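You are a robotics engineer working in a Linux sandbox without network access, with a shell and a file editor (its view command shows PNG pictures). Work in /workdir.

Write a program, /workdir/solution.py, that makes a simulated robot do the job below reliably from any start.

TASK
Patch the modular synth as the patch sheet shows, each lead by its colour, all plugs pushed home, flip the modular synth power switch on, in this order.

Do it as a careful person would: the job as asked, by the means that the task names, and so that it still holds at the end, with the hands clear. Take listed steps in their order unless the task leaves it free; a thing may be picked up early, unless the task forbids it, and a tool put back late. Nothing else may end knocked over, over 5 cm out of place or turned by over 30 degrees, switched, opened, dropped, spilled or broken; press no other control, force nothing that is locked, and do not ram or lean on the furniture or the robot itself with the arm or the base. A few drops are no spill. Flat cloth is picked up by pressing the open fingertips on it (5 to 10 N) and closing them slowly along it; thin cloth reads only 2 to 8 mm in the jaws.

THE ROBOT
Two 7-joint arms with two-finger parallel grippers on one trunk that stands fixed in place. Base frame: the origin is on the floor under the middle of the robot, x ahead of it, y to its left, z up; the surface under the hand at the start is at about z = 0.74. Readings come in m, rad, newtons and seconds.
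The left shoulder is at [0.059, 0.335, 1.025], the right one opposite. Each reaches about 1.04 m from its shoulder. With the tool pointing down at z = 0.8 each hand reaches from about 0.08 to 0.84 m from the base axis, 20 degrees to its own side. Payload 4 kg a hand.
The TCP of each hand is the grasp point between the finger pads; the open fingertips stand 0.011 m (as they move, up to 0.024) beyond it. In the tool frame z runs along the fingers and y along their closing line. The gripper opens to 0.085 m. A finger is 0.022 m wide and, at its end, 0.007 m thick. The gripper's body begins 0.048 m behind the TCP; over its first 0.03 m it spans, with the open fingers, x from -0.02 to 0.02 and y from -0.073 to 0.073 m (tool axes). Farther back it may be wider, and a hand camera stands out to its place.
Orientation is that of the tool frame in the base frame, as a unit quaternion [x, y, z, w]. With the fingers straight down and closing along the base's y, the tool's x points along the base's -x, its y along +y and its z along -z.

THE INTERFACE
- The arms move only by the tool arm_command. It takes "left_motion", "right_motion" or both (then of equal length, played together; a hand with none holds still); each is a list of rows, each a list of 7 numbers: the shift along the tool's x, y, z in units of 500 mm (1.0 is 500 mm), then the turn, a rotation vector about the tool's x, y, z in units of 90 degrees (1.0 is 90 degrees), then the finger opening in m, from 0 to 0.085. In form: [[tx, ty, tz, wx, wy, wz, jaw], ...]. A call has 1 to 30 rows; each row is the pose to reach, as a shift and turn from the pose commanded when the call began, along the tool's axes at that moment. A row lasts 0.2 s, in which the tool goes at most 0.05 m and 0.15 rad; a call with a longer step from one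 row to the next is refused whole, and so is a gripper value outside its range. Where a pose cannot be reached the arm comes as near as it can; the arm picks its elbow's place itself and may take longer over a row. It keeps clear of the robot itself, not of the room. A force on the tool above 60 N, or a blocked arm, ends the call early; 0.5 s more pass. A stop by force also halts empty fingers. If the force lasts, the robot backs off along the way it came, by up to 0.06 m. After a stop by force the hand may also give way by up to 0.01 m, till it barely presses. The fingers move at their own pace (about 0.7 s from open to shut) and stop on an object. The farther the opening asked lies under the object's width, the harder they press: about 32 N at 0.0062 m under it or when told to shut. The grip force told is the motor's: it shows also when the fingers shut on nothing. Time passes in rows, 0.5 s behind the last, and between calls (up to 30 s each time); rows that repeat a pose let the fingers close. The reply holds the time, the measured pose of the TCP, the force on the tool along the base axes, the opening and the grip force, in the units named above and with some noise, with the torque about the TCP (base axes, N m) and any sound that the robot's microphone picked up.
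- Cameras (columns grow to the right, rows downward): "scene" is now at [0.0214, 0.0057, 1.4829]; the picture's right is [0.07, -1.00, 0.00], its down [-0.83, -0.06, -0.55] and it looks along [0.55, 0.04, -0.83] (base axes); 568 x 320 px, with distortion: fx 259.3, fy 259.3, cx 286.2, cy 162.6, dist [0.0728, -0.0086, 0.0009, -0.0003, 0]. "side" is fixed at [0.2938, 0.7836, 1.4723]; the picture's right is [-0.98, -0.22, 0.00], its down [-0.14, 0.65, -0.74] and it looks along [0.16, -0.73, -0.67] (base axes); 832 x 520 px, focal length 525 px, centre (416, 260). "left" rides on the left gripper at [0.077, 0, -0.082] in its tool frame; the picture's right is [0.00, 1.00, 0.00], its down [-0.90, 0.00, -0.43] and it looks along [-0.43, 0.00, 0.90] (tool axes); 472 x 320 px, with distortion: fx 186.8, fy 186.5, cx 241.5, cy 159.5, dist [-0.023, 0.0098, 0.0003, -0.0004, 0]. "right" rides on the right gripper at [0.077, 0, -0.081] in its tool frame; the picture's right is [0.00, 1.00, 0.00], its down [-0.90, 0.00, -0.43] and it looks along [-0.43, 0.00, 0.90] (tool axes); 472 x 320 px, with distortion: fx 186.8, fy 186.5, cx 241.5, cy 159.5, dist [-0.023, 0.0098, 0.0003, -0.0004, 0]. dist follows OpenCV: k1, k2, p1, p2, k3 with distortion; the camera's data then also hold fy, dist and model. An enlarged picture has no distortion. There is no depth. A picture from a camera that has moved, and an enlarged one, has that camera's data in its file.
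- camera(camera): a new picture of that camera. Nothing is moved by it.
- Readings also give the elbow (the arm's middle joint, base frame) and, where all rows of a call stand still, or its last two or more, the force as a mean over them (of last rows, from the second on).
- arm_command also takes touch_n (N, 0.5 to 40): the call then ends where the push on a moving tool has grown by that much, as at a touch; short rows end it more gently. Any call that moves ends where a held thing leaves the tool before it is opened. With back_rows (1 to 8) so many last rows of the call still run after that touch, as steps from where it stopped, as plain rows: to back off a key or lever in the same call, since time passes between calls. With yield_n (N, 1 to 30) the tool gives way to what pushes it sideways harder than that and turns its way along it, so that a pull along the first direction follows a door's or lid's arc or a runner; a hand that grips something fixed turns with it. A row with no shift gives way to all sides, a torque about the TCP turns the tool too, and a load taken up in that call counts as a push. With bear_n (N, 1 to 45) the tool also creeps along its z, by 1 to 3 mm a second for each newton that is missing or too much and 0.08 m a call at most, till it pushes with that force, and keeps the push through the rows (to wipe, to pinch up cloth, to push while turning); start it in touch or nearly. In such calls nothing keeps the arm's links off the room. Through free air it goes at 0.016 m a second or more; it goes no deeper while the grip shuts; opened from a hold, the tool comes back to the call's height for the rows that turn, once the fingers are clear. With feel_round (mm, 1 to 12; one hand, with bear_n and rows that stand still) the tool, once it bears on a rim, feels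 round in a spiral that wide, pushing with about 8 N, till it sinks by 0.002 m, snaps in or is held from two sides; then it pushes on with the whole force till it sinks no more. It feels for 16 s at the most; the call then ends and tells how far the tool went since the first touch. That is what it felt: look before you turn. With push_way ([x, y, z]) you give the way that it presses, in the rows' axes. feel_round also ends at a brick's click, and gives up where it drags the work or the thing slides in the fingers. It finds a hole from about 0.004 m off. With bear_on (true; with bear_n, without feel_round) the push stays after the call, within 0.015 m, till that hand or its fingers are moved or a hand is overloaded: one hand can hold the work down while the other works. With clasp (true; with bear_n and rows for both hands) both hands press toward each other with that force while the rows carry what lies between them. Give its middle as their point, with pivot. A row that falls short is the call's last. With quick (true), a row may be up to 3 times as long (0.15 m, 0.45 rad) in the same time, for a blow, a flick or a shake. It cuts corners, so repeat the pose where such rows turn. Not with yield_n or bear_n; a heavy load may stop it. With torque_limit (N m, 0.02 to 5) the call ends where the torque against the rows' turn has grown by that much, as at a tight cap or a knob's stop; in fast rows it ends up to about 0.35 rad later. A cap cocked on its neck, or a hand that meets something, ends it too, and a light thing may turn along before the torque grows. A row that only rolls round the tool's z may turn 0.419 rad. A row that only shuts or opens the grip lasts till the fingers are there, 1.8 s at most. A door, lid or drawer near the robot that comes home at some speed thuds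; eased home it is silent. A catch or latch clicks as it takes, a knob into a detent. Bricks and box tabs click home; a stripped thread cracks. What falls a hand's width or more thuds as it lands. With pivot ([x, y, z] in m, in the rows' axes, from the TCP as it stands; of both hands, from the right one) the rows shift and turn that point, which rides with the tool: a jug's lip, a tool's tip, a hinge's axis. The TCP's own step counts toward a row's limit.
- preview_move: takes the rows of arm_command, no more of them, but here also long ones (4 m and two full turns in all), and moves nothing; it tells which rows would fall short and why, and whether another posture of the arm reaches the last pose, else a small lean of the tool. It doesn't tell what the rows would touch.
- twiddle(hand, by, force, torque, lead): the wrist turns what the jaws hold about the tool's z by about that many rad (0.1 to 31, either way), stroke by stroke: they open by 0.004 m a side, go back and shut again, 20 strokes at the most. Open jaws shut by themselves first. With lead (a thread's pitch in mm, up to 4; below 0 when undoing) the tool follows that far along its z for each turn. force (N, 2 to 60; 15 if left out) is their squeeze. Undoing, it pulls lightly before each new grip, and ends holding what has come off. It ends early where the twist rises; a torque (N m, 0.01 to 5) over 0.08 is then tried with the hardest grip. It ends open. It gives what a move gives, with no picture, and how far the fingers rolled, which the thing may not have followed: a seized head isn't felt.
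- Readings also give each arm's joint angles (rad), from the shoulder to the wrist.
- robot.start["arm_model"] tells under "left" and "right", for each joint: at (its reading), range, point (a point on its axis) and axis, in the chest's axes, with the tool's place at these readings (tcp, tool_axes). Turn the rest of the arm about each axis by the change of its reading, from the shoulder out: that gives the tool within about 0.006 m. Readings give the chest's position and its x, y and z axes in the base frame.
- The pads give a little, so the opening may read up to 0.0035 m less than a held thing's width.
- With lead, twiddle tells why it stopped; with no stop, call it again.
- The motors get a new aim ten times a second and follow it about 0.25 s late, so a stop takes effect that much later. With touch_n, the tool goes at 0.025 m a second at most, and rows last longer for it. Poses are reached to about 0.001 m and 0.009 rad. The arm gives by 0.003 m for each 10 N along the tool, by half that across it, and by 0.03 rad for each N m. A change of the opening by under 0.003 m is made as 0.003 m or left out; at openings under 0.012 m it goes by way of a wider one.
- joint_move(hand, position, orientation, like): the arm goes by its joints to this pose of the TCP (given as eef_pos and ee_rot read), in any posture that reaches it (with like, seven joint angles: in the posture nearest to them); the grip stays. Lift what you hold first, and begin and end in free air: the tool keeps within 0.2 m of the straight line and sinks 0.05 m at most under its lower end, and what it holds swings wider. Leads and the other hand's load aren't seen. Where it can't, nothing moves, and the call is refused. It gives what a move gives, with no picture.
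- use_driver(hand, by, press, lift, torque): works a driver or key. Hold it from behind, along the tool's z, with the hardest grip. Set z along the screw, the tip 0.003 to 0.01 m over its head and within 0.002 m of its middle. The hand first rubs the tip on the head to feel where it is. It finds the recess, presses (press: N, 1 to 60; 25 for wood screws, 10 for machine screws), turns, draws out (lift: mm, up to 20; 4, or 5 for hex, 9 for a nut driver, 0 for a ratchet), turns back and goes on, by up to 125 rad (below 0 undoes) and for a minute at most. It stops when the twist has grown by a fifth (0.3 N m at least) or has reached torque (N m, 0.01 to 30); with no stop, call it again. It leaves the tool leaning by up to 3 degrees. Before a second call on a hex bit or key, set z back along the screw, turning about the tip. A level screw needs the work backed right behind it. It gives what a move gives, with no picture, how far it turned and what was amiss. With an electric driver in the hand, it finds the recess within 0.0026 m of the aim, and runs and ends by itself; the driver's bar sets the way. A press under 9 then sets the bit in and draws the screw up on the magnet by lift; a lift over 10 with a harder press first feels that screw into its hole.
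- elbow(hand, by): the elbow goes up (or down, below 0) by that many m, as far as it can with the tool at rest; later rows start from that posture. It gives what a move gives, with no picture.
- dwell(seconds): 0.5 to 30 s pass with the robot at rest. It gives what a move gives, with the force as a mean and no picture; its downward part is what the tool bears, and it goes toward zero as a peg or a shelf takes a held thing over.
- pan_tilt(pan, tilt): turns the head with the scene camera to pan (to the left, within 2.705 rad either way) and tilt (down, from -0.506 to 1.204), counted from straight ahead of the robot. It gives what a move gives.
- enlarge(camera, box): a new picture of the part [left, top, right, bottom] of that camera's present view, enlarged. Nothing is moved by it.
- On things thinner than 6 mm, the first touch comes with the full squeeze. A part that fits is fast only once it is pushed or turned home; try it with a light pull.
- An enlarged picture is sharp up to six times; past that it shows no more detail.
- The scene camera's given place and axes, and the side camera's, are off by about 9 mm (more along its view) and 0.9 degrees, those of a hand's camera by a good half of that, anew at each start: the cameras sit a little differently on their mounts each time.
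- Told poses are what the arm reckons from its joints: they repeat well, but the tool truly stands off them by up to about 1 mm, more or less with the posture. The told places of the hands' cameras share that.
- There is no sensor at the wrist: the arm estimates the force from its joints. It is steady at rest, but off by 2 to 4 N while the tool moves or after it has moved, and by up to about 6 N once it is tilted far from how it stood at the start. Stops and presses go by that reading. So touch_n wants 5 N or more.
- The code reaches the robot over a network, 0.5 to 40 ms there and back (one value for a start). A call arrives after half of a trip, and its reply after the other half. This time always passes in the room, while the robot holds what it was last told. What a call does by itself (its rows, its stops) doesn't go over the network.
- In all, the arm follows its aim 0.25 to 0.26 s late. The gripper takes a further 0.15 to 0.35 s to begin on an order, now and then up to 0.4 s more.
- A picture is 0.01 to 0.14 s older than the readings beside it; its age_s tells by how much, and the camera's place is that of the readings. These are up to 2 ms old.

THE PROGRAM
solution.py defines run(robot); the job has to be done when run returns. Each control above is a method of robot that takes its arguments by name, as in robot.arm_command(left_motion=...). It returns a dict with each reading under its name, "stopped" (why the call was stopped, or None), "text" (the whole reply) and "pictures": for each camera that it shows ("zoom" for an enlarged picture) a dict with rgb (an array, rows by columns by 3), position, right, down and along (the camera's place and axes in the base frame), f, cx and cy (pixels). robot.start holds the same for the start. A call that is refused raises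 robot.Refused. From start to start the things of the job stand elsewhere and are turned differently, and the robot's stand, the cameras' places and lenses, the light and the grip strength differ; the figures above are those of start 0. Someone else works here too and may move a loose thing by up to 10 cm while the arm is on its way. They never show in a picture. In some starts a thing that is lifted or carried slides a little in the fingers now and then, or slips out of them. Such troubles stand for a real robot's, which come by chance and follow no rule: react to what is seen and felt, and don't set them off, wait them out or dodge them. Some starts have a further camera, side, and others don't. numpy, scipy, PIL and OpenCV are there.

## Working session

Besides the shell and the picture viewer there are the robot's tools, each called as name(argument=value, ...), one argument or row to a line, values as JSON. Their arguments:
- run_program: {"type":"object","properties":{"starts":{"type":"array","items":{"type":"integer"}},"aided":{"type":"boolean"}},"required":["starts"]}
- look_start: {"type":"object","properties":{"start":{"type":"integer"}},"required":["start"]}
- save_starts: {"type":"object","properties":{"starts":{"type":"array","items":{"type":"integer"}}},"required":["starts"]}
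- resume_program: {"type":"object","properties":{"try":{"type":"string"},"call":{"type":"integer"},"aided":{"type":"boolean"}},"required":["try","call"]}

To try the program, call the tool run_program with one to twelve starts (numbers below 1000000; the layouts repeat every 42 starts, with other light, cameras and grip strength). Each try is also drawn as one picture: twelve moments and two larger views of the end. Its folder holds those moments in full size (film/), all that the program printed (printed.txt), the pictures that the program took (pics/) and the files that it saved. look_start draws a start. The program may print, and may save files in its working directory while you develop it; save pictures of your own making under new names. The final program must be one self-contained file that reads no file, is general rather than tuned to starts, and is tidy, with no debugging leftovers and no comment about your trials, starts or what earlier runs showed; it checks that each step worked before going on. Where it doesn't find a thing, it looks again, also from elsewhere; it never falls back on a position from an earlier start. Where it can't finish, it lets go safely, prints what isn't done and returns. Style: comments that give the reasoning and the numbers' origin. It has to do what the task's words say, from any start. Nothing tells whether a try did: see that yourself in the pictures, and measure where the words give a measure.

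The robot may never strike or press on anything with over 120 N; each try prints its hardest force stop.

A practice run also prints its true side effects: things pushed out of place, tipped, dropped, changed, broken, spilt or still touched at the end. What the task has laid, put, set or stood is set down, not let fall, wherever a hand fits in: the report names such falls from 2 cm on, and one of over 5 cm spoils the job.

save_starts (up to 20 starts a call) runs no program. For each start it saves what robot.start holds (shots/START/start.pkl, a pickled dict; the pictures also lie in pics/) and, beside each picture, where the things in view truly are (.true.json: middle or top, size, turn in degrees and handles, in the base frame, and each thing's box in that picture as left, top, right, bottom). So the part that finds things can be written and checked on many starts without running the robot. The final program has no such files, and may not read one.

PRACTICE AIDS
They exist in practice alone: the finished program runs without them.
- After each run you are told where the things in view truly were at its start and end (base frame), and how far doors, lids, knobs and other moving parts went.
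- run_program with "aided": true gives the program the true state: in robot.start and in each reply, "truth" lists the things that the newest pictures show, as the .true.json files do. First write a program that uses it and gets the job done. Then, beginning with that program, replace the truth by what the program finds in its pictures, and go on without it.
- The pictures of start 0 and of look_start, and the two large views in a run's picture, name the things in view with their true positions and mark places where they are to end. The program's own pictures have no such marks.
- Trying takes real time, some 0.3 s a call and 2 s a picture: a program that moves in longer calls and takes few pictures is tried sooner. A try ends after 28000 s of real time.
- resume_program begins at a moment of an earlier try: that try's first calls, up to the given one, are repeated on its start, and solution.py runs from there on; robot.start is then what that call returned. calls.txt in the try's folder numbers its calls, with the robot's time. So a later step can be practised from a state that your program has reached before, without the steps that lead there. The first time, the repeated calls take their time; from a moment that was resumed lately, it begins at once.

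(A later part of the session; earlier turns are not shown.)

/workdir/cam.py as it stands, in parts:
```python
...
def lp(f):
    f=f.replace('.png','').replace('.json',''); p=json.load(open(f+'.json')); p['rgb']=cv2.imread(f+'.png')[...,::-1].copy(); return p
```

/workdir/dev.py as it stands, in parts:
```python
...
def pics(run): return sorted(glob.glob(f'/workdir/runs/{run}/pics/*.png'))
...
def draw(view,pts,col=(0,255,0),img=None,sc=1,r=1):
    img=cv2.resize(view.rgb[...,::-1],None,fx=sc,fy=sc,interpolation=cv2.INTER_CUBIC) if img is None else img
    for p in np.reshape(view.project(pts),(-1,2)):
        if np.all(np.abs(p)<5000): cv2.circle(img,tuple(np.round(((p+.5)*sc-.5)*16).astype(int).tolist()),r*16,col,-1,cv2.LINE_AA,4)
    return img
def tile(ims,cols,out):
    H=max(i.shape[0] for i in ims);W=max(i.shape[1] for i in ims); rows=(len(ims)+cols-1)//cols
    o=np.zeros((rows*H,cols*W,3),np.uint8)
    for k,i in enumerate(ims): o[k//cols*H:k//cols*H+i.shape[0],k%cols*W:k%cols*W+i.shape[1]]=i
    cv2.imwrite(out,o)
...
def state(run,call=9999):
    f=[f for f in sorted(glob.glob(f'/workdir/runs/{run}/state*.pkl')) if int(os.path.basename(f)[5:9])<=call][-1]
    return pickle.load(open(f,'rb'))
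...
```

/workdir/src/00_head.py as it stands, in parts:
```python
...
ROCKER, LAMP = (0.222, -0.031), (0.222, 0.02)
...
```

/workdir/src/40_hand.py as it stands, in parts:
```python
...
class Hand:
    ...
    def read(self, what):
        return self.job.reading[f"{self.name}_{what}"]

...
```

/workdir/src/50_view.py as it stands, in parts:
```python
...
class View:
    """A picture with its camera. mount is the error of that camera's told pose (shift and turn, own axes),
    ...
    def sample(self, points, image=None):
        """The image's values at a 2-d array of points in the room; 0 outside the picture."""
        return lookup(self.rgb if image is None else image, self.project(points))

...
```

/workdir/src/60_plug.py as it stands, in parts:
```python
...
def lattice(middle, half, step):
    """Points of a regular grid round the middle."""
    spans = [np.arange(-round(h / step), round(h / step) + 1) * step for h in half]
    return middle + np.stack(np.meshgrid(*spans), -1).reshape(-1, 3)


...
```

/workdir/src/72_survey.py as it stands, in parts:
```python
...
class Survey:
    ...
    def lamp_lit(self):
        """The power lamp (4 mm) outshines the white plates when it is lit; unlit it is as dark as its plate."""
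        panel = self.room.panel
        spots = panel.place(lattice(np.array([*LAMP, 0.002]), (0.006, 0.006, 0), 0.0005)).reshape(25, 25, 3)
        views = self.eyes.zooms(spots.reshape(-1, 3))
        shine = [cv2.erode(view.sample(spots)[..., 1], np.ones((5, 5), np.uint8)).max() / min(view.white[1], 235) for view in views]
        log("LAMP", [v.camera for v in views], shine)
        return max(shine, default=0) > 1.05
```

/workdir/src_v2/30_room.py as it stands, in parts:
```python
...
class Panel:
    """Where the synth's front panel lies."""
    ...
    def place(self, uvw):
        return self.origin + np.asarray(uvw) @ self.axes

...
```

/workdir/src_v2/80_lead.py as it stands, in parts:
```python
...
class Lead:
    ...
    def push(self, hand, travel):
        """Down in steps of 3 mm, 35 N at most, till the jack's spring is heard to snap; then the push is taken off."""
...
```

```bash
cd /workdir; cat src/90_job.py; cat sm.py; cat build.sh resume.sh; cat dev.py
```

```text
# ---------------------------------------------------------------- the job

def patching_order(patch):
    """Leads whose jacks lie behind those of others come first, as the hands come from the front."""
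    left, order = dict(patch), []

    def shuts_in(colour):
        behind = sum(c == column and r < row for column, row in left[colour] for jacks in left.values() for c, r in jacks)
        return behind, sum(row for _, row in left[colour])

    while left:
        order.append(min(left, key=shuts_in))
        del left[order[-1]]
    return order


class Job:
    def __init__(self, robot):
        self.robot, self.reading, self.room = robot, robot.start, Room()
        self.hands = {name: Hand(self, name) for name in ("left", "right")}
        left, right = self.hands.values()
        left.other, right.other = right, left
        self.survey = Survey(self)
        self.random = np.random.default_rng(0)
        self.patch = {}
        self.troubles = 0       # with the present lead
        self.last_trouble = None
        self.heard = Counter()
        self.pulled = 0         # pops that are accounted for
        self.home = set()       # jacks whose plugs are right in
        self.powered = False

    def call(self, control, **arguments):
        try:
            reply = getattr(self.robot, control)(**arguments)
        except self.robot.Refused as refusal:
            raise Trouble(f"{control} was refused ({refusal})")
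        self.reading = {**self.reading, **reply}
        sounds = reply["text"].partition("heard")[2].split("\n")[0]
        self.heard.update(sound for sound in ("snap", "pop", "click") if sound in sounds)
        LOG[0] = self.reading["time_s"]  #DEV
        if sounds: log("HEARD", sounds)  #DEV
        if reply["stopped"] and "touch" not in str(arguments) and "feel" not in str(arguments): log("STOPPED", reply["stopped"])  #DEV
        return reply

    def attempt(self, step, *arguments):
        try:
            step(*arguments)
            return True
        except Trouble as trouble:
            log("TROUBLE", trouble)
            self.last_trouble = trouble
            return False

    def ranked(self, options):
        """Options (cost, ...), cheapest first. After troubles the costs are shaken up, so as to try other ways."""
        return sorted(((cost + self.random.uniform(0, max(0, self.troubles - 1)), *rest) for cost, *rest in options),
                      key=lambda option: option[0])

    def park(self, hand):
        """Beside the synth and out of the head camera's way, turned as it will be to catch a plug."""
        x, y = (0.42, 0.0) if self.room.panel is None else self.room.panel.place([0.04, -0.08, 0])[:2]
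        place = np.array([np.clip(x, 0.36, 0.45), 0.6 * y + 0.33 * hand.side, 1.12])
        if norm(hand.pose.p - place) > 0.03:
            hand.fly_to([Pose(place, attitude(-hand.side * np.radians(degrees), np.radians(20))) for degrees in (80, 55, 20)])

    def withdraw(self, hand):
        """Up and back, out from between the leads."""
        rise = self.room.table + 0.27 - hand.pose.p[2]
        if rise > 0.01:
            planned = hand.best_plan([(k, [shifted(hand.pose, share * rise * (UP - back * hand.pose.R[:, 2] * [1, 1, 0]))])
                                      for k, (share, back) in enumerate(itertools.product((1, 0.6), (0.4, 0, 1, -0.4)))], 1, from_here=True)
            if planned:
                hand.trace(planned[1])
            else:
                hand.nudge(0.05 * UP)

    def collect_hands(self):
        """After a trouble: empty hands open and come away, and the synth is looked for anew."""
        for hand in self.hands.values():
            if hand.gap < EMPTY:
                hand.held = None
        for hand in self.hands.values():
            if hand.held is None:
                hand.grip(max(hand.jaw, JAW_NARROW))
                if hand.pose.p[2] < self.room.table + 0.3:
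                    hand.nudge(-0.04 * hand.aim.R[:, 2])
                    self.withdraw(hand)
        if self.patch:
            self.survey.follow_synth()

    def clear_hands(self):
        for hand in self.hands.values():
            hand.grip(JAW_NARROW)
            self.withdraw(hand)
            self.park(hand)

    def prepare(self):
        self.clear_hands()
        self.survey.find_synth()
        self.survey.calibrate()
        self.patch = self.survey.read_patch()

    def inspect(self):
        """A plug that is pulled from its spring pops. Where that was heard and not meant, or a plug is seen to stand
        well proud, those that are not seen to be home are struck off, to be pressed in or plugged anew."""
        self.clear_hands()
        self.survey.follow_synth()
        popped, self.pulled = self.heard["pop"] > self.pulled, self.heard["pop"]
        for column in (0, 3):
            views = self.eyes.zooms(lattice(self.room.panel.jack((column + 1, 1)) + 0.02 * UP, (0.05, 0.08, 0.03), 0.01))
            for jack in [jack for jack in self.home if column <= jack[0] < column + 3]:
                height = Sight(self, self.room.plugged[jack]).standing(views, jack)
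                if popped if height is None else height > (0.0025 if popped else 0.005):
                    log("STRUCK", jack, height)
                    self.home.remove(jack)

    def switch_on(self):
        """Press the rocker's far end, marked ON, with the edge of the shut fingertips. It stands 13 mm over the panel
        and clicks down to 7 mm; no switch takes over 40 N."""
        hand, panel = self.hands["right"], self.room.panel
        spot, options = panel.place([ROCKER[0], ROCKER[1] + 0.01, 0.03]), []
        for degrees, tilt in itertools.product((90, 70, 110, 50, 30, 0), (20, 30, 10)):
            axes = attitude(panel.yaw + np.radians(degrees), np.radians(tilt))
            pose = Pose(spot - axes @ [PAD - 0.001, 0, fingertip(0)], axes)
            options.append((abs(degrees - 90) / 20 + abs(tilt - 20) / 20, [shifted(pose, 0.15 * UP - 0.03 * axes[:, 2] * [1, 1, 0]), pose]))
        planned = hand.best_plan(options)
        if not planned:
            raise Trouble("the power switch cannot be reached")
        hand.fly(planned[1][0])
        hand.grip(0)
        hand.trace(planned[1])
        hand.nudge(-0.013 * UP, touch_n=6)
        hand.drive(-UP, hand.pose.p[2] - planned[2][1][1].p[2] + 0.026, 45, "click")
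        hand.slide(planned[2][1][1])
        self.withdraw(hand)
        self.park(hand)
        if not self.survey.lamp_lit():
            raise Trouble("the power lamp is not lit")
        self.powered = True

    def unpatched(self):
        return [colour for colour in patching_order(self.patch)[:N_LEADS] if not self.home.issuperset(self.patch[colour])]

    def work(self):
        if not restore(self):  #DEV
          if not any(self.attempt(self.prepare) for _ in range(3)):
            return
        for _ in range(3):
            for colour in self.unpatched():
                log("=====", colour)
                Lead(self, colour, self.patch[colour]).patch()
                if self.heard["pop"] > self.pulled:
                    break       # mend that before more leads shut it in
            self.attempt(self.inspect)
            if not self.unpatched():
                break
        # The power comes last, so it stays off while the patch is not whole.
        for self.troubles in range(4):
            if self.unpatched() or self.attempt(self.switch_on):
                break
            self.attempt(self.collect_hands)


def run(robot):
    robot = Counted(robot)  #DEV
    job = Job(robot)
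    job.work()
    job.attempt(job.clear_hands)
    if not job.powered:
        leads = ", ".join(job.unpatched() if job.patch else ["all"]) or "none"
        print(f"Not done: the power is not seen to be on; leads still to be patched: {leads}. Last trouble: {job.last_trouble}.")
    job.eyes.look("scene")  #DEV
    job.eyes.zooms(job.room.panel.place(lattice(np.array([0.04, 0, 0.03]), (0.2, 0.1, 0.06), 0.02)))  #DEV
    log("END", job.powered, job.heard)  #DEV
import sys,re,os
# sm.py RUN [pattern] : condensed log
run=sys.argv[1]; f=f'runs/{run}/log.txt'
L=open(f if os.path.exists(f) else f'runs/{run}/printed.txt').read().split('\n')
out='';push=[]
for l in L:
    w=l.split()
    if len(w)<4: continue
    k=w[3]; nums=[float(x) for x in re.findall(r'-?\d+\.?\d*(?:e-?\d+)?',l.split(']',1)[-1])]
    if k=='=====': out+=f'\n{w[4]:6} {w[0][1:]} {w[1]}:'
    elif k=='pick': out+=f' pick{w[4][0].upper()}{round(__import__("math").degrees(__import__("math").acos(nums[-2])))}'
    elif k=='catch': out+=' catch'
    elif k=='let': out+=' SWAP'
    elif k in('bring','second'): out+=f' |{w[4][0].upper()}'; push=[]
    elif k=='align': out+=f' a{(nums[0]**2+nums[1]**2)**.5:.1f}'
    elif k=='height': out+=(f' F{max(push):.0f}/{len(push)}' if push else '')+f' h{nums[2]:.1f}'; push=[]
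    elif k=='push': push.append(nums[3])
    elif k=='felt': out+=' FELT'
    elif k=='shoulder': out+=' SHOULDER'
    elif k=='HEARD': out+='*' if 'snap' in l else ' HEARD'+l.split('HEARD')[1]
    elif k=='TROUBLE': out+=f' !{w[1]}{w[2]}'+l.split('TROUBLE')[1][:32]
    elif k.isupper(): out+=' '+l.split(']',1)[1][:60]
print(run+out)
#!/bin/sh
# build.sh [extra files]: concatenates src/ (and extras) into solution.py
cd /workdir && cat src/[0-9]*.py "$@" > solution.py && python -m py_compile solution.py
#!/bin/sh
# resume.sh RUN CALL [extra.py]: builds solution.py with the state saved at that call
cd /workdir; f=$(ls runs/$1/state$(printf %04d $2)_*.pkl | tail -1); shift; shift
./build.sh "$@"; python -c "import zlib,base64;print('STATE = '+repr(base64.b64encode(zlib.compress(open('$f','rb').read()))))" >> solution.py; echo $f
import glob,json,pickle,sys,os,time
for _f in sorted(glob.glob('/workdir/src/[0-9]*.py')): exec(compile(open(_f).read(),_f,'exec'))
from cam import lp
np.set_printoptions(precision=4,suppress=True,linewidth=150)
def pics(run): return sorted(glob.glob(f'/workdir/runs/{run}/pics/*.png'))
def load(run):
    """all views of a run as (name, View); zooms get the camera of the nearest wide view"""
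    out=[];last={}
    for f in pics(run):
        n=os.path.basename(f)[:-4]; cam=n.split('_')[1]; p=lp(f)
        if cam=='zoom':
            cam=p.get('camera') or min(last,key=lambda c:np.linalg.norm(np.array(last[c])-p['position']))
        else: last[cam]=p['position']
        out.append((n,View(p,cam,np.zeros(6))))
    return out
def draw(view,pts,col=(0,255,0),img=None,sc=1,r=1):
    img=cv2.resize(view.rgb[...,::-1],None,fx=sc,fy=sc,interpolation=cv2.INTER_CUBIC) if img is None else img
    for p in np.reshape(view.project(pts),(-1,2)):
        if np.all(np.abs(p)<5000): cv2.circle(img,tuple(np.round(((p+.5)*sc-.5)*16).astype(int).tolist()),r*16,col,-1,cv2.LINE_AA,4)
    return img
def tile(ims,cols,out):
    H=max(i.shape[0] for i in ims);W=max(i.shape[1] for i in ims); rows=(len(ims)+cols-1)//cols
    o=np.zeros((rows*H,cols*W,3),np.uint8)
    for k,i in enumerate(ims): o[k//cols*H:k//cols*H+i.shape[0],k%cols*W:k%cols*W+i.shape[1]]=i
    cv2.imwrite(out,o)
def chains(s=0):
    st=pickle.load(open(f'/workdir/shots/{s}/start.pkl','rb'))
    return {n:Chain(st['arm_model'][n],np.array(st['chest position']),np.array(st['chest axes'])) for n in('left','right')}
def state(run,call=9999):
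    f=[f for f in sorted(glob.glob(f'/workdir/runs/{run}/state*.pkl')) if int(os.path.basename(f)[5:9])<=call][-1]
    return pickle.load(open(f,'rb'))
def calls_of(run):
    """call number -> picture file, for camera/enlarge calls"""
    C=[l.split() for l in open(f'/workdir/runs/{run}/calls.txt') if l.split() and l.split()[0].isdigit()]
    C=[int(c[0]) for c in C if c[3] in('camera','enlarge')]
    F=[f for f in pics(run) if not os.path.basename(f).startswith('000_')]
    F.sort(key=lambda f:int(os.path.basename(f).split('_')[0]))
    return dict(zip(C,F)) if len(C)==len(F) else print('mismatch',len(C),len(F))
def vat(run,call,cam):
    st=state(run,call); return View(lp(calls_of(run)[call]),cam,st['mounts'][cam],st['whites'][cam])
def withmask(v,c): return np.hstack([v.rgb[...,::-1],cv2.cvtColor((v.mask(c)*255).astype(np.uint8),cv2.COLOR_GRAY2BGR)])
log=lambda *a: (lambda o: None)(print(f"[{LOG[0]:.0f}s c0 f0]",*[round(float(t),4) if isinstance(t,(float,np.floating)) else t for t in a]))
```

```bash
cd /workdir; export OMP_NUM_THREADS=1; ls runs/022_start0/pics | tail -30; cat > t30.py <<'E'
from dev import *
run='022_start0'
st=state('020_start0',653)
panel=Panel(*st['panel'])
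ims=[]
for f in pics(run)[-16:]:
    p=lp(f); 
    cam=os.path.basename(f)[:-4].split('_')[1]
    print(os.path.basename(f), p['rgb'].shape, np.round(p['position'],3), p['f'])
E
python t30.py
```

```text
767_zoom.json
767_zoom.png
769_zoom.json
769_zoom.png
770_zoom.json
770_zoom.png
776_zoom.json
776_zoom.png
777_zoom.json
777_zoom.png
779_zoom.json
779_zoom.png
780_zoom.json
780_zoom.png
790_zoom.json
790_zoom.png
791_zoom.json
791_zoom.png
802_zoom.json
802_zoom.png
803_zoom.json
803_zoom.png
816_zoom.json
816_zoom.png
819_zoom.json
819_zoom.png
820_scene.json
820_scene.png
821_zoom.json
821_zoom.png
766_zoom.png (319, 472, 3) [ 0.332 -0.103  0.856] 531.9
767_zoom.png (319, 472, 3) [ 0.37  -0.377  0.904] 890.6
769_zoom.png (319, 472, 3) [ 0.332 -0.103  0.852] 531.9
770_zoom.png (319, 472, 3) [ 0.37  -0.377  0.904] 891.4
776_zoom.png (319, 472, 3) [ 0.339 -0.107  0.877] 354.3
777_zoom.png (319, 472, 3) [ 0.37  -0.378  0.904] 660.6
779_zoom.png (319, 472, 3) [ 0.339 -0.107  0.878] 354.3
780_zoom.png (319, 472, 3) [ 0.37  -0.377  0.904] 660.6
790_zoom.png (319, 472, 3) [ 0.34  -0.108  0.871] 345.9
791_zoom.png (319, 472, 3) [ 0.37  -0.377  0.904] 660.6
802_zoom.png (319, 472, 3) [ 0.485 -0.369  0.907] 429.9
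803_zoom.png (319, 568, 3) [ 0.027 -0.016  1.491] 1561.7
816_zoom.png (319, 472, 3) [ 0.485 -0.369  0.907] 430.1
819_zoom.png (319, 568, 3) [ 0.027 -0.016  1.491] 1561.7
820_scene.png (320, 568, 3) [ 0.027 -0.016  1.491] 259.3
821_zoom.png (319, 568, 3) [ 0.027 -0.016  1.491] 583.6
```

```bash
cd /workdir; export OMP_NUM_THREADS=1; cat > t30.py <<'E'
from dev import *
run='022_start0'
st=state('020_start0',653)
panel=Panel(*st['panel'])
ims=[]
for n,cam in (('802','right'),('803','scene'),('816','right'),('819','scene')):
    v=View(lp(f'runs/{run}/pics/{n}_zoom.png'),cam,st['mounts'][cam],st['whites'][cam])
    spots = panel.place(lattice(np.array([*LAMP, 0.002]), (0.006, 0.006, 0), 0.0005)).reshape(25, 25, 3)
    s=v.sample(spots)
    e=[cv2.erode(s[..., c], np.ones((5, 5), np.uint8)).max() for c in range(3)]
    print(n,cam,e,v.white, e[1]/min(v.white[1],235))
    ims.append(cv2.resize(draw(v,spots[[0,0,-1,-1],[0,-1,0,-1]]),(400,270)))
tile(ims,4,'v/a.png')
E
python t30.py
```

```text
802 right [np.uint8(60), np.uint8(54), np.uint8(54)] [181. 165. 168.] 0.3272727
803 scene [np.uint8(85), np.uint8(73), np.uint8(75)] [198. 182. 185.] 0.4010989
816 right [np.uint8(254), np.uint8(254), np.uint8(254)] [181. 165. 168.] 1.5393939
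819 scene [np.uint8(250), np.uint8(249), np.uint8(252)] [198. 182. 185.] 1.3681319
```

View /workdir/v/a.png

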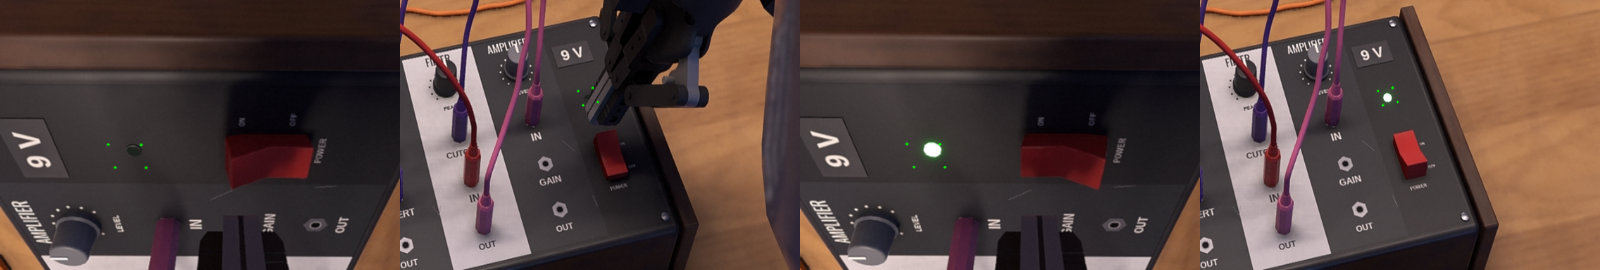

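```bash
cd /workdir; sed -i 's/return max(shine, default=0) > 1.05/return max(shine, default=0) > 0.9/; s/The power lamp (4 mm) outshines the white plates when it is lit; unlit it is as dark as its plate./Lit, the power lamp (4 mm) outshines the white plates; unlit it has under half their brightness./' src/72_survey.py
python - <<'E'
s=open('sm.py').read()
s=s.replace("""out+=f' pick{w[4][0].upper()}{round(__import__("math").degrees(__import__("math").acos(nums[-2])))}'""","""out+=f' pick{w[4][0].upper()}{round(__import__("math").degrees(__import__("math").acos(min(1,nums[-1]))))}'+('p' if 'True' in l else '')+('' if 'skew 0 ' in l else 's')""")
s=s.replace("""    elif k=='height': out+=(f' F{max(push):.0f}/{len(push)}' if push else '')+f' h{nums[2]:.1f}'; push=[]
    elif k=='push': push.append(nums[3])""","""    elif k=='height': out+=f' h{nums[2]:.1f}'
    elif k=='push': push.append(nums[3])""")
s=s.replace("    if k=='=====':","    if push and k not in('push','HEARD'): out+=f' F{max(push,key=abs):.0f}/{len(push)}'; push=[]\n    if k=='=====':")
open('sm.py','w').write(s)
E
./build.sh
```

```text
(no output)
```

run_program(
  starts=[0,3,8,11,20,29],
)

```text
start 0: the program ran to its end; ended at 1102 s after 932 calls; force stops 1, the hardest at 60 N; side effects: none; picture: runs/023_start0/film.png
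truly, at the start (base frame, m): yellow patch lead middle [0.348, 0.236, 0.743]; yellow plug middle [0.354, 0.41, 0.746], turned -7.0 degrees; yellow plug middle [0.341, 0.063, 0.746], turned -7.0 degrees; blue patch lead middle [0.343, -0.208, 0.743]; blue plug middle [0.333, -0.035, 0.746], turned -1.0 degrees; blue plug middle [0.352, -0.382, 0.746], turned -1.0 degrees; green patch lead middle [0.404, 0.2, 0.743]; green plug middle [0.428, 0.372, 0.746], turned -13.0 degrees; green plug middle [0.378, 0.028, 0.746], turned -12.0 degrees; red patch lead middle [0.383, -0.216, 0.743]; red plug middle [0.377, -0.042, 0.746], turned -2.0 degrees; red plug middle [0.388, -0.389, 0.746], turned -2.0 degrees; purple patch lead middle [0.678, 0.185, 0.743]; purple plug middle [0.641, 0.355, 0.746], turned 4.0 degrees; purple plug middle [0.715, 0.014, 0.746], turned 8.0 degrees; orange patch lead middle [0.674, -0.24, 0.743]
truly, at the end (base frame, m): yellow patch lead middle [0.45, 0.032, 0.907]; yellow plug middle [0.441, 0.009, 0.81], turned 98.0 degrees; yellow plug middle [0.44, 0.068, 0.811], turned 119.0 degrees; blue patch lead middle [0.54, -0.007, 0.875]; blue plug middle [0.476, 0.01, 0.81], turned -84.0 degrees; blue plug middle [0.512, -0.048, 0.811], turned -135.0 degrees; green patch lead middle [0.552, -0.057, 0.879]; green plug middle [0.511, 0.011, 0.812], turned -52.0 degrees; green plug middle [0.513, -0.106, 0.811], turned -91.0 degrees; red patch lead middle [0.483, -0.096, 0.898]; red plug middle [0.442, -0.048, 0.81], turned -73.0 degrees; red plug middle [0.479, -0.164, 0.811], turned -115.0 degrees; purple patch lead middle [0.508, -0.147, 0.906]; purple plug middle [0.478, -0.106, 0.812], turned -46.0 degrees; purple plug middle [0.514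, -0.164, 0.81], turned -72.0 degrees; orange patch lead middle [0.477, -0.159, 0.903]

start 3: the program ran to its end; ended at 1416 s after 1362 calls; force stops 0; side effects: none; picture: runs/023_start3/film.png
truly, at the start (base frame, m): yellow patch lead middle [0.353, 0.203, 0.743]; yellow plug middle [0.353, 0.377, 0.746], turned -5.0 degrees; yellow plug middle [0.352, 0.029, 0.746], turned -5.0 degrees; blue patch lead middle [0.384, -0.346, 0.743]; blue plug middle [0.357, -0.174, 0.746], turned 5.0 degrees; blue plug middle [0.411, -0.518, 0.746], turned 5.0 degrees; green patch lead middle [0.398, 0.181, 0.743]; green plug middle [0.414, 0.354, 0.746], turned -10.0 degrees; green plug middle [0.381, 0.008, 0.746], turned -9.0 degrees; red patch lead middle [0.375, -0.2, 0.743]; red plug middle [0.331, -0.032, 0.746], turned 10.0 degrees; red plug middle [0.419, -0.369, 0.746], turned 11.0 degrees; purple patch lead middle [0.678, 0.194, 0.743]; purple plug middle [0.736, 0.358, 0.746], turned -23.0 degrees; purple plug middle [0.621, 0.03, 0.746], turned -24.0 degrees; orange patch lead middle [0.609, -0.261, 0.743]
truly, at the end (base frame, m): yellow patch lead middle [0.458, 0.032, 0.902]; yellow plug middle [0.44, 0.084, 0.812], turned -59.0 degrees; yellow plug middle [0.44, 0.025, 0.811], turned -154.0 degrees; blue patch lead middle [0.54, 0.01, 0.872]; blue plug middle [0.475, 0.026, 0.81], turned -96.0 degrees; blue plug middle [0.511, -0.032, 0.811], turned 179.0 degrees; green patch lead middle [0.551, -0.04, 0.878]; green plug middle [0.51, 0.026, 0.81], turned -52.0 degrees; green plug middle [0.511, -0.09, 0.811], turned -88.0 degrees; red patch lead middle [0.488, -0.082, 0.894]; red plug middle [0.441, -0.032, 0.81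], turned -77.0 degrees; red plug middle [0.477, -0.148, 0.81], turned -73.0 degrees; purple patch lead middle [0.519, -0.122, 0.902]; purple plug middle [0.476, -0.09, 0.81], turned -28.0 degrees; purple plug middle [0.512, -0.148, 0.81], turned -79.0 degrees; orange patch lead middle [0.484, -0.118, 0.888]
Not done: the power is not seen to be on; leads still to be patched: pink. Last trouble: no hand can get at the lead.

start 8: the program ran to its end; ended at 2130 s after 1932 calls; force stops 14, the hardest at 94 N; side effects: none; picture: runs/023_start8/film.png
truly, at the start (base frame, m): yellow patch lead middle [0.335, 0.236, 0.743]; yellow plug middle [0.344, 0.409, 0.746], turned -8.0 degrees; yellow plug middle [0.326, 0.062, 0.746], turned -8.0 degrees; blue patch lead middle [0.331, -0.187, 0.743]; blue plug middle [0.329, -0.013, 0.746], turned -4.0 degrees; blue plug middle [0.333, -0.361, 0.746], turned -3.0 degrees; green patch lead middle [0.377, 0.213, 0.743]; green plug middle [0.391, 0.386, 0.746], turned -9.0 degrees; green plug middle [0.363, 0.039, 0.746], turned -8.0 degrees; red patch lead middle [0.389, -0.222, 0.743]; red plug middle [0.381, -0.048, 0.746], turned -1.0 degrees; red plug middle [0.398, -0.396, 0.746], turned -1.0 degrees; purple patch lead middle [0.631, 0.24, 0.743]; purple plug middle [0.625, 0.414, 0.746], turned -1.0 degrees; purple plug middle [0.639, 0.066, 0.746], turned -2.0 degrees; orange patch lead middle [0.687, -0.224, 0.743]
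truly, at the end (base frame, m): yellow patch lead middle [0.469, 0.047, 0.907]; yellow plug middle [0.458, 0.029, 0.811], turned 93.0 degrees; yellow plug middle [0.461, 0.087, 0.811], turned 145.0 degrees; blue patch lead middle [0.555, -0.005, 0.843]; blue plug middle [0.493, 0.027, 0.811], turned -101.0 degrees; blue plug middle [0.525, -0.033, 0.811], turned 167.0 degrees; green patch lead middle [0.568, -0.037, 0.833]; green plug middle [0.528, 0.025, 0.811], turned -47.0 degrees; green plug middle [0.521, -0.091, 0.811], turned -94.0 degrees; red patch lead middle [0.497, -0.057, 0.862]; red plug middle [0.455, -0.028, 0.811], turned -120.0 degrees; red plug middle [0.483, -0.146, 0.81], turned -69.0 degrees; purple patch lead middle [0.555, -0.101, 0.832]; purple plug middle [0.487, -0.088, 0.811], turned -15.0 degrees; purple plug middle [0.518, -0.149, 0.811], turned -70.0 degrees; orange patch lead middle [0.708, -0.22, 0.743]
Not done: the power is not seen to be on; leads still to be patched: green, purple, orange. Last trouble: the pin does not find the jack.

start 11: the program ran to its end; ended at 1634 s after 1332 calls; force stops 0; side effects: none; picture: runs/023_start11/film.png
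truly, at the start (base frame, m): yellow patch lead middle [0.295, 0.119, 0.743]; yellow plug middle [0.296, 0.293, 0.746], turned -5.0 degrees; yellow plug middle [0.295, -0.055, 0.746], turned -5.0 degrees; blue patch lead middle [0.279, -0.306, 0.743]; blue plug middle [0.276, -0.132, 0.746], turned -4.0 degrees; blue plug middle [0.281, -0.48, 0.746], turned -3.0 degrees; green patch lead middle [0.345, 0.106, 0.743]; green plug middle [0.355, 0.28, 0.746], turned -8.0 degrees; green plug middle [0.333, -0.068, 0.746], turned -7.0 degrees; red patch lead middle [0.331, -0.329, 0.743]; red plug middle [0.34, -0.155, 0.746], turned -7.0 degrees; red plug middle [0.322, -0.502, 0.746], turned -6.0 degrees; purple patch lead middle [0.64, 0.1, 0.743]; purple plug middle [0.692, 0.264, 0.746], turned -16.0 degrees; purple plug middle [0.591, -0.066, 0.746], turned -16.0 degrees; orange patch lead middle [0.619, -0.304, 0.743]
truly, at the end (base frame, m): yellow patch lead middle [0.406, 0.083, 0.904]; yellow plug middle [0.398, 0.134, 0.811], turned -75.0 degrees; yellow plug middle [0.398, 0.076, 0.811], turned -152.0 degrees; blue patch lead middle [0.497, 0.054, 0.875]; blue plug middle [0.433, 0.076, 0.81], turned -125.0 degrees; blue plug middle [0.468, 0.018, 0.811], turned -143.0 degrees; green patch lead middle [0.508, 0.017, 0.878]; green plug middle [0.468, 0.076, 0.81], turned -100.0 degrees; green plug middle [0.469, -0.04, 0.811], turned -90.0 degrees; red patch lead middle [0.435, -0.022, 0.899]; red plug middle [0.398, 0.018, 0.811], turned -55.0 degrees; red plug middle [0.434, -0.098, 0.811], turned -119.0 degrees; purple patch lead middle [0.484, -0.059, 0.898]; purple plug middle [0.434, -0.04, 0.81], turned -78.0 degrees; purple plug middle [0.469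, -0.098, 0.812], turned -78.0 degrees; orange patch lead middle [0.432, -0.088, 0.901]

start 20: the program ran to its end; ended at 1343 s after 1121 calls; force stops 0; side effects: none; picture: runs/023_start20/film.png
truly, at the start (base frame, m): yellow patch lead middle [0.447, 0.175, 0.743]; yellow plug middle [0.442, 0.349, 0.746], turned -3.0 degrees; yellow plug middle [0.452, 0.001, 0.746], turned -3.0 degrees; blue patch lead middle [0.437, -0.266, 0.743]; blue plug middle [0.431, -0.092, 0.746], turned -3.0 degrees; blue plug middle [0.442, -0.44, 0.746], turned -2.0 degrees; green patch lead middle [0.511, 0.178, 0.743]; green plug middle [0.513, 0.352, 0.746], turned -5.0 degrees; green plug middle [0.508, 0.004, 0.746], turned -4.0 degrees; red patch lead middle [0.492, -0.234, 0.743]; red plug middle [0.506, -0.06, 0.746], turned -9.0 degrees; red plug middle [0.478, -0.407, 0.746], turned -8.0 degrees; purple patch lead middle [0.835, 0.087, 0.743]; purple plug middle [0.845, 0.26, 0.746], turned -7.0 degrees; purple plug middle [0.833, -0.087, 0.746], turned -2.0 degrees; orange patch lead middle [0.806, -0.147, 0.743]
truly, at the end (base frame, m): yellow patch lead middle [0.577, 0.029, 0.907]; yellow plug middle [0.566, 0.009, 0.811], turned 91.0 degrees; yellow plug middle [0.565, 0.067, 0.81], turned 120.0 degrees; blue patch lead middle [0.668, -0.011, 0.856]; blue plug middle [0.601, 0.009, 0.811], turned -98.0 degrees; blue plug middle [0.637, -0.048, 0.81], turned 180.0 degrees; green patch lead middle [0.673, -0.049, 0.854]; green plug middle [0.636, 0.01, 0.81], turned -44.0 degrees; green plug middle [0.638, -0.106, 0.811], turned -86.0 degrees; red patch lead middle [0.621, -0.091, 0.881]; red plug middle [0.567, -0.049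, 0.81], turned -85.0 degrees; red plug middle [0.604, -0.165, 0.811], turned -55.0 degrees; purple patch lead middle [0.667, -0.109, 0.858]; purple plug middle [0.603, -0.107, 0.81], turned -26.0 degrees; purple plug middle [0.639, -0.164, 0.811], turned -70.0 degrees; orange patch lead middle [0.602, -0.13, 0.857]

start 29: the program ran to its end; ended at 1028 s after 855 calls; force stops 0; side effects: none; picture: runs/023_start29/film.png
truly, at the start (base frame, m): yellow patch lead middle [0.379, 0.252, 0.743]; yellow plug middle [0.374, 0.426, 0.746], turned -3.0 degrees; yellow plug middle [0.385, 0.078, 0.746], turned -3.0 degrees; blue patch lead middle [0.44, -0.154, 0.743]; blue plug middle [0.395, 0.013, 0.746], turned 11.0 degrees; blue plug middle [0.485, -0.323, 0.746], turned 10.0 degrees; green patch lead middle [0.432, 0.237, 0.743]; green plug middle [0.432, 0.411, 0.746], turned -4.0 degrees; green plug middle [0.432, 0.063, 0.746], turned -4.0 degrees; red patch lead middle [0.422, -0.237, 0.743]; red plug middle [0.431, -0.063, 0.746], turned -93.0 degrees; red plug middle [0.413, -0.41, 0.746], turned -7.0 degrees; purple patch lead middle [0.787, 0.156, 0.743]; purple plug middle [0.827, 0.325, 0.746], turned -17.0 degrees; purple plug middle [0.748, -0.014, 0.746], turned -17.0 degrees; orange patch lead middle [0.658, -0.275, 0.743]
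truly, at the end (base frame, m): yellow patch lead middle [0.508, 0.124, 0.901]; yellow plug middle [0.49, 0.176, 0.81], turned -61.0 degrees; yellow plug middle [0.491, 0.118, 0.811], turned -153.0 degrees; blue patch lead middle [0.589, 0.104, 0.872]; blue plug middle [0.526, 0.118, 0.811], turned -104.0 degrees; blue plug middle [0.561, 0.06, 0.81], turned -136.0 degrees; green patch lead middle [0.6, 0.051, 0.88]; green plug middle [0.561, 0.118, 0.81], turned -56.0 degrees; green plug middle [0.561, 0.002, 0.812], turned -86.0 degrees; red patch lead middle [0.526, 0.018, 0.9]; red plug middle [0.491, 0.06, 0.811], turned -71.0 degrees; red plug middle [0.526, -0.056, 0.811], turned -119.0 degrees; purple patch lead middle [0.577, -0.024, 0.894]; purple plug middle [0.561, -0.056, 0.81], turned 171.0 degrees; purple plug middle [0.526, 0.002, 0.811], turned 137.0 degrees; orange patch lead middle [0.519, -0.045, 0.903]
```

```bash
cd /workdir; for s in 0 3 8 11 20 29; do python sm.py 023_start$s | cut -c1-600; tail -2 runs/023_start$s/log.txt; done
```

```text
023_start0
green  73s c38: pickL40 catch |L a0.9 h8.7* F12/4 |R a2.6 a0.9 h8.7* F8/4
blue   174s c131: pickL90 !c162f12] the dangling plug is not to be  !c171f13] the dangling plug is not to be  !c180f14] the dangling plug is not to be  catch SWAP catch |R a3.6 a0.2 h9.8* F17/5 |L a0.2 h8.7* F14/5
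purple 342s c285: pickL40 catch |R a3.5 a0.7 h9.0* F7/4 |L a14.5 a1.0 h9.3* F15/6
red    453s c385: pickR90 catch SWAP catch |R a5.9 a7.0 a7.8 a9.5 h27.8 FELT h9.5 !c489f60] the pin does not find the jack |R a12.7  STOPPED stopped in row 6 (right hand): the force on the too a6.5 a7.9 a8.2 h26.1 FELT h9.3 !c521f68] the pin does not find the jack |R a7.3 a1.1 a0.1 h6.8 FELT h1.3* F10/1 |L a8.0 a0.9 h9.7* F18/6
pink   677s c583: pickL40 catch |R a0.8 h8.3* F16/5 |L a1.4 a0.8 h10.2* F22/8
orange 794s c682: pickR40 catch |R a0.1 h8.6* F10/4 |L a0.3 h8.2* F18/7
yellow 903s c776: pickL40 catch |L a1.3 h10.2 F24/8 SHOULDER* F23/5 |R a3.0 a0.5 h9.5* F12/5 HEARD : click F-3/3  LAMP ['scene', 'left', 'right'] [np.float32(1.3681319), np.  END True Counter({'snap': 14, 'click': 1})
[1099s c924 f110] LAMP ['scene', 'left', 'right'] [np.float32(1.3681319), np.float32(0.29100528), np.float32(1.4853802)]
[1102s c930 f110] END True Counter({'snap': 14, 'click': 1})
023_start3
green  75s c38: pickL40 catch |L a0.7 h9.4* F12/5 |R a1.9 h9.9* F22/6
blue   181s c131: pickR40 catch |R a0.8 h10.0* F18/6 |L a1.0 h8.6* F14/5
purple 299s c228: pickL40 catch |R a0.6 h9.1* F15/5 |L a4.8 a0.3 h8.7* F10/5
red    408s c325: pickL90 catch SWAP catch |R a1.0 h9.3* F14/5 |L a0.4 h9.6* F12/5
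pink   542s c442: !c453f46] no hand can get at the lead !c473f55] no hand can get at the lead !c493f64] no hand can get at the lead !c513f72] no hand can get at the lead !c533f80] no hand can get at the lead !c553f89] no hand can get at the lead !c573f98] no hand can get at the lead
orange 632s c576: pickR90 catch !c626f106] the dangling plug is not to be  catch !c656f114] the dangling plug is not to be  catch !c686f122] the dangling plug is not to be  catch SWAP catch |R a0.9 h12.5 FELT h3.1* F19/4 |L a1.8 a3.9 a4.4 a4.7 h20.2 FELT h17.8 !c793f143] the pin does not find the jack |L a0.9 h28.0 FELT h27.0 !c812f146] the pin does not find the jack |L a1.4 h23.4 FELT h22.7 !c832f149] the pin does not find the jack |L a1.1 h22.7 FELT h14.2 !c852f152] the pin does not find the jack HEARD : thud
yellow 969s c859: pickL40 catch |L a1.7 h9.7* F17/5 |R a2.8 a0.4 h8.7* F28/8
pink   1113s c976: !c984f163] no hand can get at the lead !c1004f172] no hand can get at the lead !c1024f180] no hand can get at the lead !c1044f189] no hand can get at the lead !c1064f198] no hand can get at the lead !c1084f206] no hand can get at the lead !c1104f214] no hand can get at the lead
orange 1192s c1107: HEARD : pop F-13/4 catch |R a1.0 h9.5* F19/5 |L a3.1 a5.2 a0.9 h10.8* F12/4
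pink   1308s c1209: !c1217f226] no hand can get at the lead !c1237f233] no hand can get at the lead !c1257f241] no hand can get at the lead !c1277f248] no hand can get at the lead !c1297f257] no hand can get at the lead pickL40 !c1321f265] the plug is not where it was !c1344f270] no hand can get at the lead  END False Counter({'snap': 13, 'pop': 1})
[1411s c1356 f270] standing (4, 1) [ 0.7474 -0.3561 -1.9958] [('right', 1.2, -2), ('scene', 0.82, -1)] [38, 34]
[1416s c1362 f270] END False Counter({'snap': 13, 'pop': 1})
023_start8
green  75s c38: pickL40 catch |L a1.3 h9.6* F12/5 |R a0.6 h9.7* F15/5
blue   178s c130: pickR40 catch |R a1.1 h10.0* F20/6 |L a1.2 h9.8* F15/5
purple 296s c226: pickL40 catch |R a0.1 h10.1* F21/6 |L a1.0 a0.4 h9.3* F16/6
red    407s c324: pickR90 catch SWAP catch |R a18.5 a18.9 a1.0 h8.9* F12/4 |L a2.5 a1.3 h8.9* F13/5
pink   551s c454: pickL65p catch !c512f52] the dangling plug is not to be  !c522f53] the dangling plug is not to be  !c531f54] the dangling plug is not to be  catch !c561f62] the dangling plug is not to be  catch SWAP catch !c626f69] the dangling plug is not to be  !c638f70] the dangling plug is not to be  catch !c659f74] the fingers missed the plug  STOPPED stopped (right hand): the arm was blocked (hand on  !c671f74] the right arm was stopped (stop
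orange 822s c672: !c683f74] the dangling plug is not to be  !c692f74] the dangling plug is not to be  !c701f74] the dangling plug is not to be  !c710f74] the dangling plug is not to be  !c719f74] the dangling plug is not to be  !c729f74] the dangling plug is not to be  !c739f74] the dangling plug is not to be   STOPPED stopped (right hand): the force on the tool passed  !c749f74] the right arm was stopped (stop
yellow 900s c751: !c762f74] the dangling plug is not to be  !c771f74] the dangling plug is not to be  !c780f74] the dangling plug is not to be  !c789f74] the dangling plug is not to be  !c798f74] the dangling plug is not to be  !c807f74] the dangling plug is not to be  !c817f74] the dangling plug is not to be   STRUCK (3, 0) 0.0056
green  980s c838:  STOPPED stopped in row 5 (right hand): the force on the too SHOULDER !c851f74] the plug does not go home  STOPPED stopped in row 5 (right hand): the force on the too SHOULDER !c868f74] the plug does not go home  STOPPED stopped in row 5 (right hand): the force on the too SHOULDER !c885f74] the plug does not go home  STOPPED stopped in row 5 (right hand): the force on the too SHOULDER !c902f74] the plug does not go home  STOPPED stopped in row 5 (right hand): the arm was blocked  SHOULDER !c919f74] the plug does not go home  STOPPED stopped in row 2 (right hand): the force on
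pink   1085s c957: pickR40 !c970f74] the plug is not where it was pickR65 !c1000f81] the plug is not where it was pickR40 catch HEARD : pop, click |L !c1077f95] the synth is not where it was |L !c1101f97] the synth is not where it was |R a5.7 a2.7 a0.8 h11.8 FELT h0.8 !c1142f104] the pin does not find the jack |R a1.8 a1.7 h8.7* F12/5 |L a13.6 a1.9 a2.9 a1.4 h9.4* F15/6  STRUCK (4, 0) None  STRUCK (4, 1) None
green  1393s c1236:  STOPPED stopped (right hand): the force on the tool passed  !c1242f114] the right arm was stopped (stop  STOPPED stopped (right hand): the force on the tool passed  !c1252f114] the right arm was stopped (stop  STOPPED stopped (right hand): the force on the tool passed  !c1262f114] the right arm was stopped (stop  STOPPED stopped (right hand): the force on the tool passed  !c1272f114] the right arm was stopped (stop  STOPPED stopped (right hand): the force on the tool passed  !c1282f114] the right arm was stopped (stop  STOPPED stopped (right hand): the force on the tool pa
purple 1454s c1306:  STOPPED stopped in row 3 (left hand): the held thing left t !c1314f114] the fingers missed the plug !c1325f114] the fingers missed the plug  STOPPED stopped in row 2 (left hand): the held thing left t !c1336f114] the fingers missed the plug !c1351f114] the fingers missed the plug !c1362f114] the fingers missed the plug !c1378f114] the fingers missed the plug  STOPPED stopped in row 5 (left hand): the force on the tool !c1388f114] the fingers missed the plug
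red    1577s c1393: HEARD : pop F-11/3 catch |R a0.8 h9.9 F21/5 SHOULDER* F10/3 |L a2.3 a0.8 h9.2* F16/5
orange 1692s c1494: !c1520f125] the lead is not to be seen !c1548f125] the lead is not to be seen !c1576f125] the lead is not to be seen !c1604f125] the lead is not to be seen !c1632f125] the lead is not to be seen !c1660f125] the lead is not to be seen !c1688f125] the lead is not to be seen
yellow 1845s c1691: pickL40 catch |L a0.8 h9.8* F15/5 |R a11.1 a1.0 a6.9 a11.5 h9.2 FELT h-16.1 !c1795f139] the pin does not find the jack |R a0.6 h10.9 F30/9 HEARD : pop F-12/3 catch |L a1.5 a0.6 h8.9* F16/5 |R a0.7 h8.5* F11/4  END False Counter({'snap': 15, 'pop': 3, 'click': 1})
[2125s c1924 f152] standing (4, 1) [-0.0354  0.3095 -0.8547] [('right', 1.2, -2), ('left', 1.03, -2), ('scene', 0.87, -2)] [40, 36, 33]
[2130s c1930 f152] END False Counter({'snap': 15, 'pop': 3, 'click': 1})
023_start11
green  74s c38: pickL90 catch SWAP catch |L a1.4 h9.1* F16/5 |R a0.9 h9.1* F15/5
blue   203s c157: pickL90 catch SWAP catch |R a0.3 h9.5* F17/6 |L a3.2 a0.6 h7.5* F11/4
purple 344s c282: pickL90p catch SWAP catch |R a1.0 h8.5 FELT h2.6* F18/4 |L a2.3 h8.9* F21/7
red    492s c405: pickR40 catch |R a1.5 h9.0* F8/4 |L a1.9 h12.5 FELT h12.0 !c495f58] the pin does not find the jack |L a1.8 a0.4 h18.7 FELT h22.3 !c519f62] the pin does not find the jack |L a9.1 a0.6 h12.2 FELT h4.5* F16/4
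pink   686s c549: !c549f66] the left hand has no clear way !c555f66] the left hand has no clear way pickL40 !c588f73] the plug is not where it was pickL40 catch !c651f86] the hands cannot trade heights !c656f88] the hands cannot trade heights !c661f90] the hands cannot trade heights !c666f92] the hands cannot trade heights
orange 844s c679: pickR40 catch |R a1.0 h9.2* F11/4 |L a1.0 h11.7 FELT h11.6 !c772f105] the pin does not find the jack |L a1.4 h11.4 FELT h11.4 !c791f108] the pin does not find the jack |L a0.7 h13.3 FELT h21.6 !c810f111] the pin does not find the jack |L a1.4 h23.0 FELT h22.6 !c829f114] the pin does not find the jack |L a0.9 h22.7 FELT h22.6 !c848f117] the pin does not find the jack |L a1.0 h22.7 FELT h26.1 !c867f120] the pin does not find the jack |L a2.5 a1.5 h23.6 FELT h23.3 !c889f124] the pin does not find the jack
yellow 1136s c896: pickL40 catch |L a1.5 h9.5* F21/5 |R a2.8 a0.2 h10.0* F19/6
pink   1269s c1010: pickL40 catch |R a1.6 h9.8* F11/4 |L a13.0 a6.0 a1.6 h8.2 FELT h7.7 !c1099f148] the pin does not find the jack |L a3.5 a7.1 a3.1 a0.4 h7.3 F28/6 SHOULDER F49/13 !c1159f153] the plug does not go home SHOULDER* F14/5
orange 1471s c1189: HEARD : pop F-12/3 catch !c1229f161] the dangling plug is not to be  catch |R a0.4 h8.5* F10/4 |L a0.7 h9.2* F12/5 HEARD : click F2/3  LAMP ['scene', 'left', 'right'] [np.float32(1.3804348), np.  END True Counter({'snap': 15, 'pop': 1, 'click': 1})
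[1632s c1326 f171] LAMP ['scene', 'left', 'right'] [np.float32(1.3804348), np.float32(0.359375), np.float32(1.3386244)]
[1634s c1332 f171] END True Counter({'snap': 15, 'pop': 1, 'click': 1})
023_start20
green  97s c44: pickL40 catch |L a2.0 h10.1* F23/8 |R a1.2 h11.6 FELT h4.7* F16/5
blue   199s c138: pickR40 catch |R a2.2 h10.2* F18/7 |L a1.4 h9.6* F18/5
purple 313s c234: pickL40ps catch |R a3.4 a0.6 h9.9* F13/5 |L a1.1 a0.5 h9.8* F17/7
red    425s c336: pickR90 catch SWAP catch |R a1.0 h10.4* F16/6 |L a0.8 h10.1* F18/6
pink   560s c458: pickL90 catch SWAP catch SWAP catch |R a0.8 h8.5* F8/4 |L a2.8 a1.0 h8.8* F9/4
orange 729s c609: pickR40s catch |R a11.7 a0.4 h9.6 F30/11 HEARD : thud  STOPPED stopped (left hand): the held thing left the tool;  !c693f80] the left arm was stopped (stopp pickR40 catch |R a3.4 a0.4 h10.4* F18/7 |L a1.1 h8.1 F32/10 HEARD : pop F-13/3 catch |R a1.6 h9.7* F20/7 |L a0.6 h10.0* F19/7
yellow 1071s c901: pickL40 catch |L a0.5 h12.7 FELT h5.6* F21/6 |R a1.8 h8.6* F15/6  STRUCK (3, 0) 0.0159
green  1218s c1016: SHOULDER F47/18  STRUCK (5, 0) 0.0061
pink   1270s c1059: SHOULDER F49/16 HEARD : click F-3/3  LAMP ['scene', 'left', 'right'] [np.float32(1.3711048), np.  END True Counter({'snap': 15, 'pop': 1, 'click': 1})
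[1340s c1114 f118] LAMP ['scene', 'left', 'right'] [np.float32(1.3711048), np.float32(0.08522727), np.float32(1.1390134)]
[1342s c1120 f118] END True Counter({'snap': 15, 'pop': 1, 'click': 1})
023_start29
green  81s c41: pickL40 catch |L a1.0 h9.6* F23/7 |R a1.1 h8.5* F10/4
blue   179s c132: pickL90 catch SWAP catch |R a1.6 a0.8 h10.2* F20/7 |L a0.2 h11.4 FELT h3.4* F25/4
purple 338s c261: pickL40ps catch |R a1.0 h9.2* F10/5 |L a2.0 h9.4* F10/4
red    456s c355: pickR40 catch |R a0.1 h9.1* F6/4 |L a3.1 a0.2 h9.5* F14/5
pink   565s c455: pickL40 catch !c511f56] the dangling plug is not to be  catch |R a1.0 h8.9* F10/4 |L a0.5 a3.4 a0.8 h10.5* F24/8
orange 716s c587: pickR40 catch SWAP catch |R a2.1 a1.8 h8.8* F6/4 |L a0.4 h11.4 FELT h3.3* F10/3
yellow 866s c716: pickL40 catch |L a3.2 a0.5 h9.4* F9/4 |R a1.0 h8.9* F9/5 HEARD : click F2/4  LAMP ['scene', 'left', 'right'] [np.float32(1.2959183), np.  END True Counter({'snap': 14, 'click': 1})
[1025s c846 f97] LAMP ['scene', 'left', 'right'] [np.float32(1.2959183), np.float32(0.3315508), np.float32(1.4912281)]
[1028s c852 f97] END True Counter({'snap': 14, 'click': 1})
```

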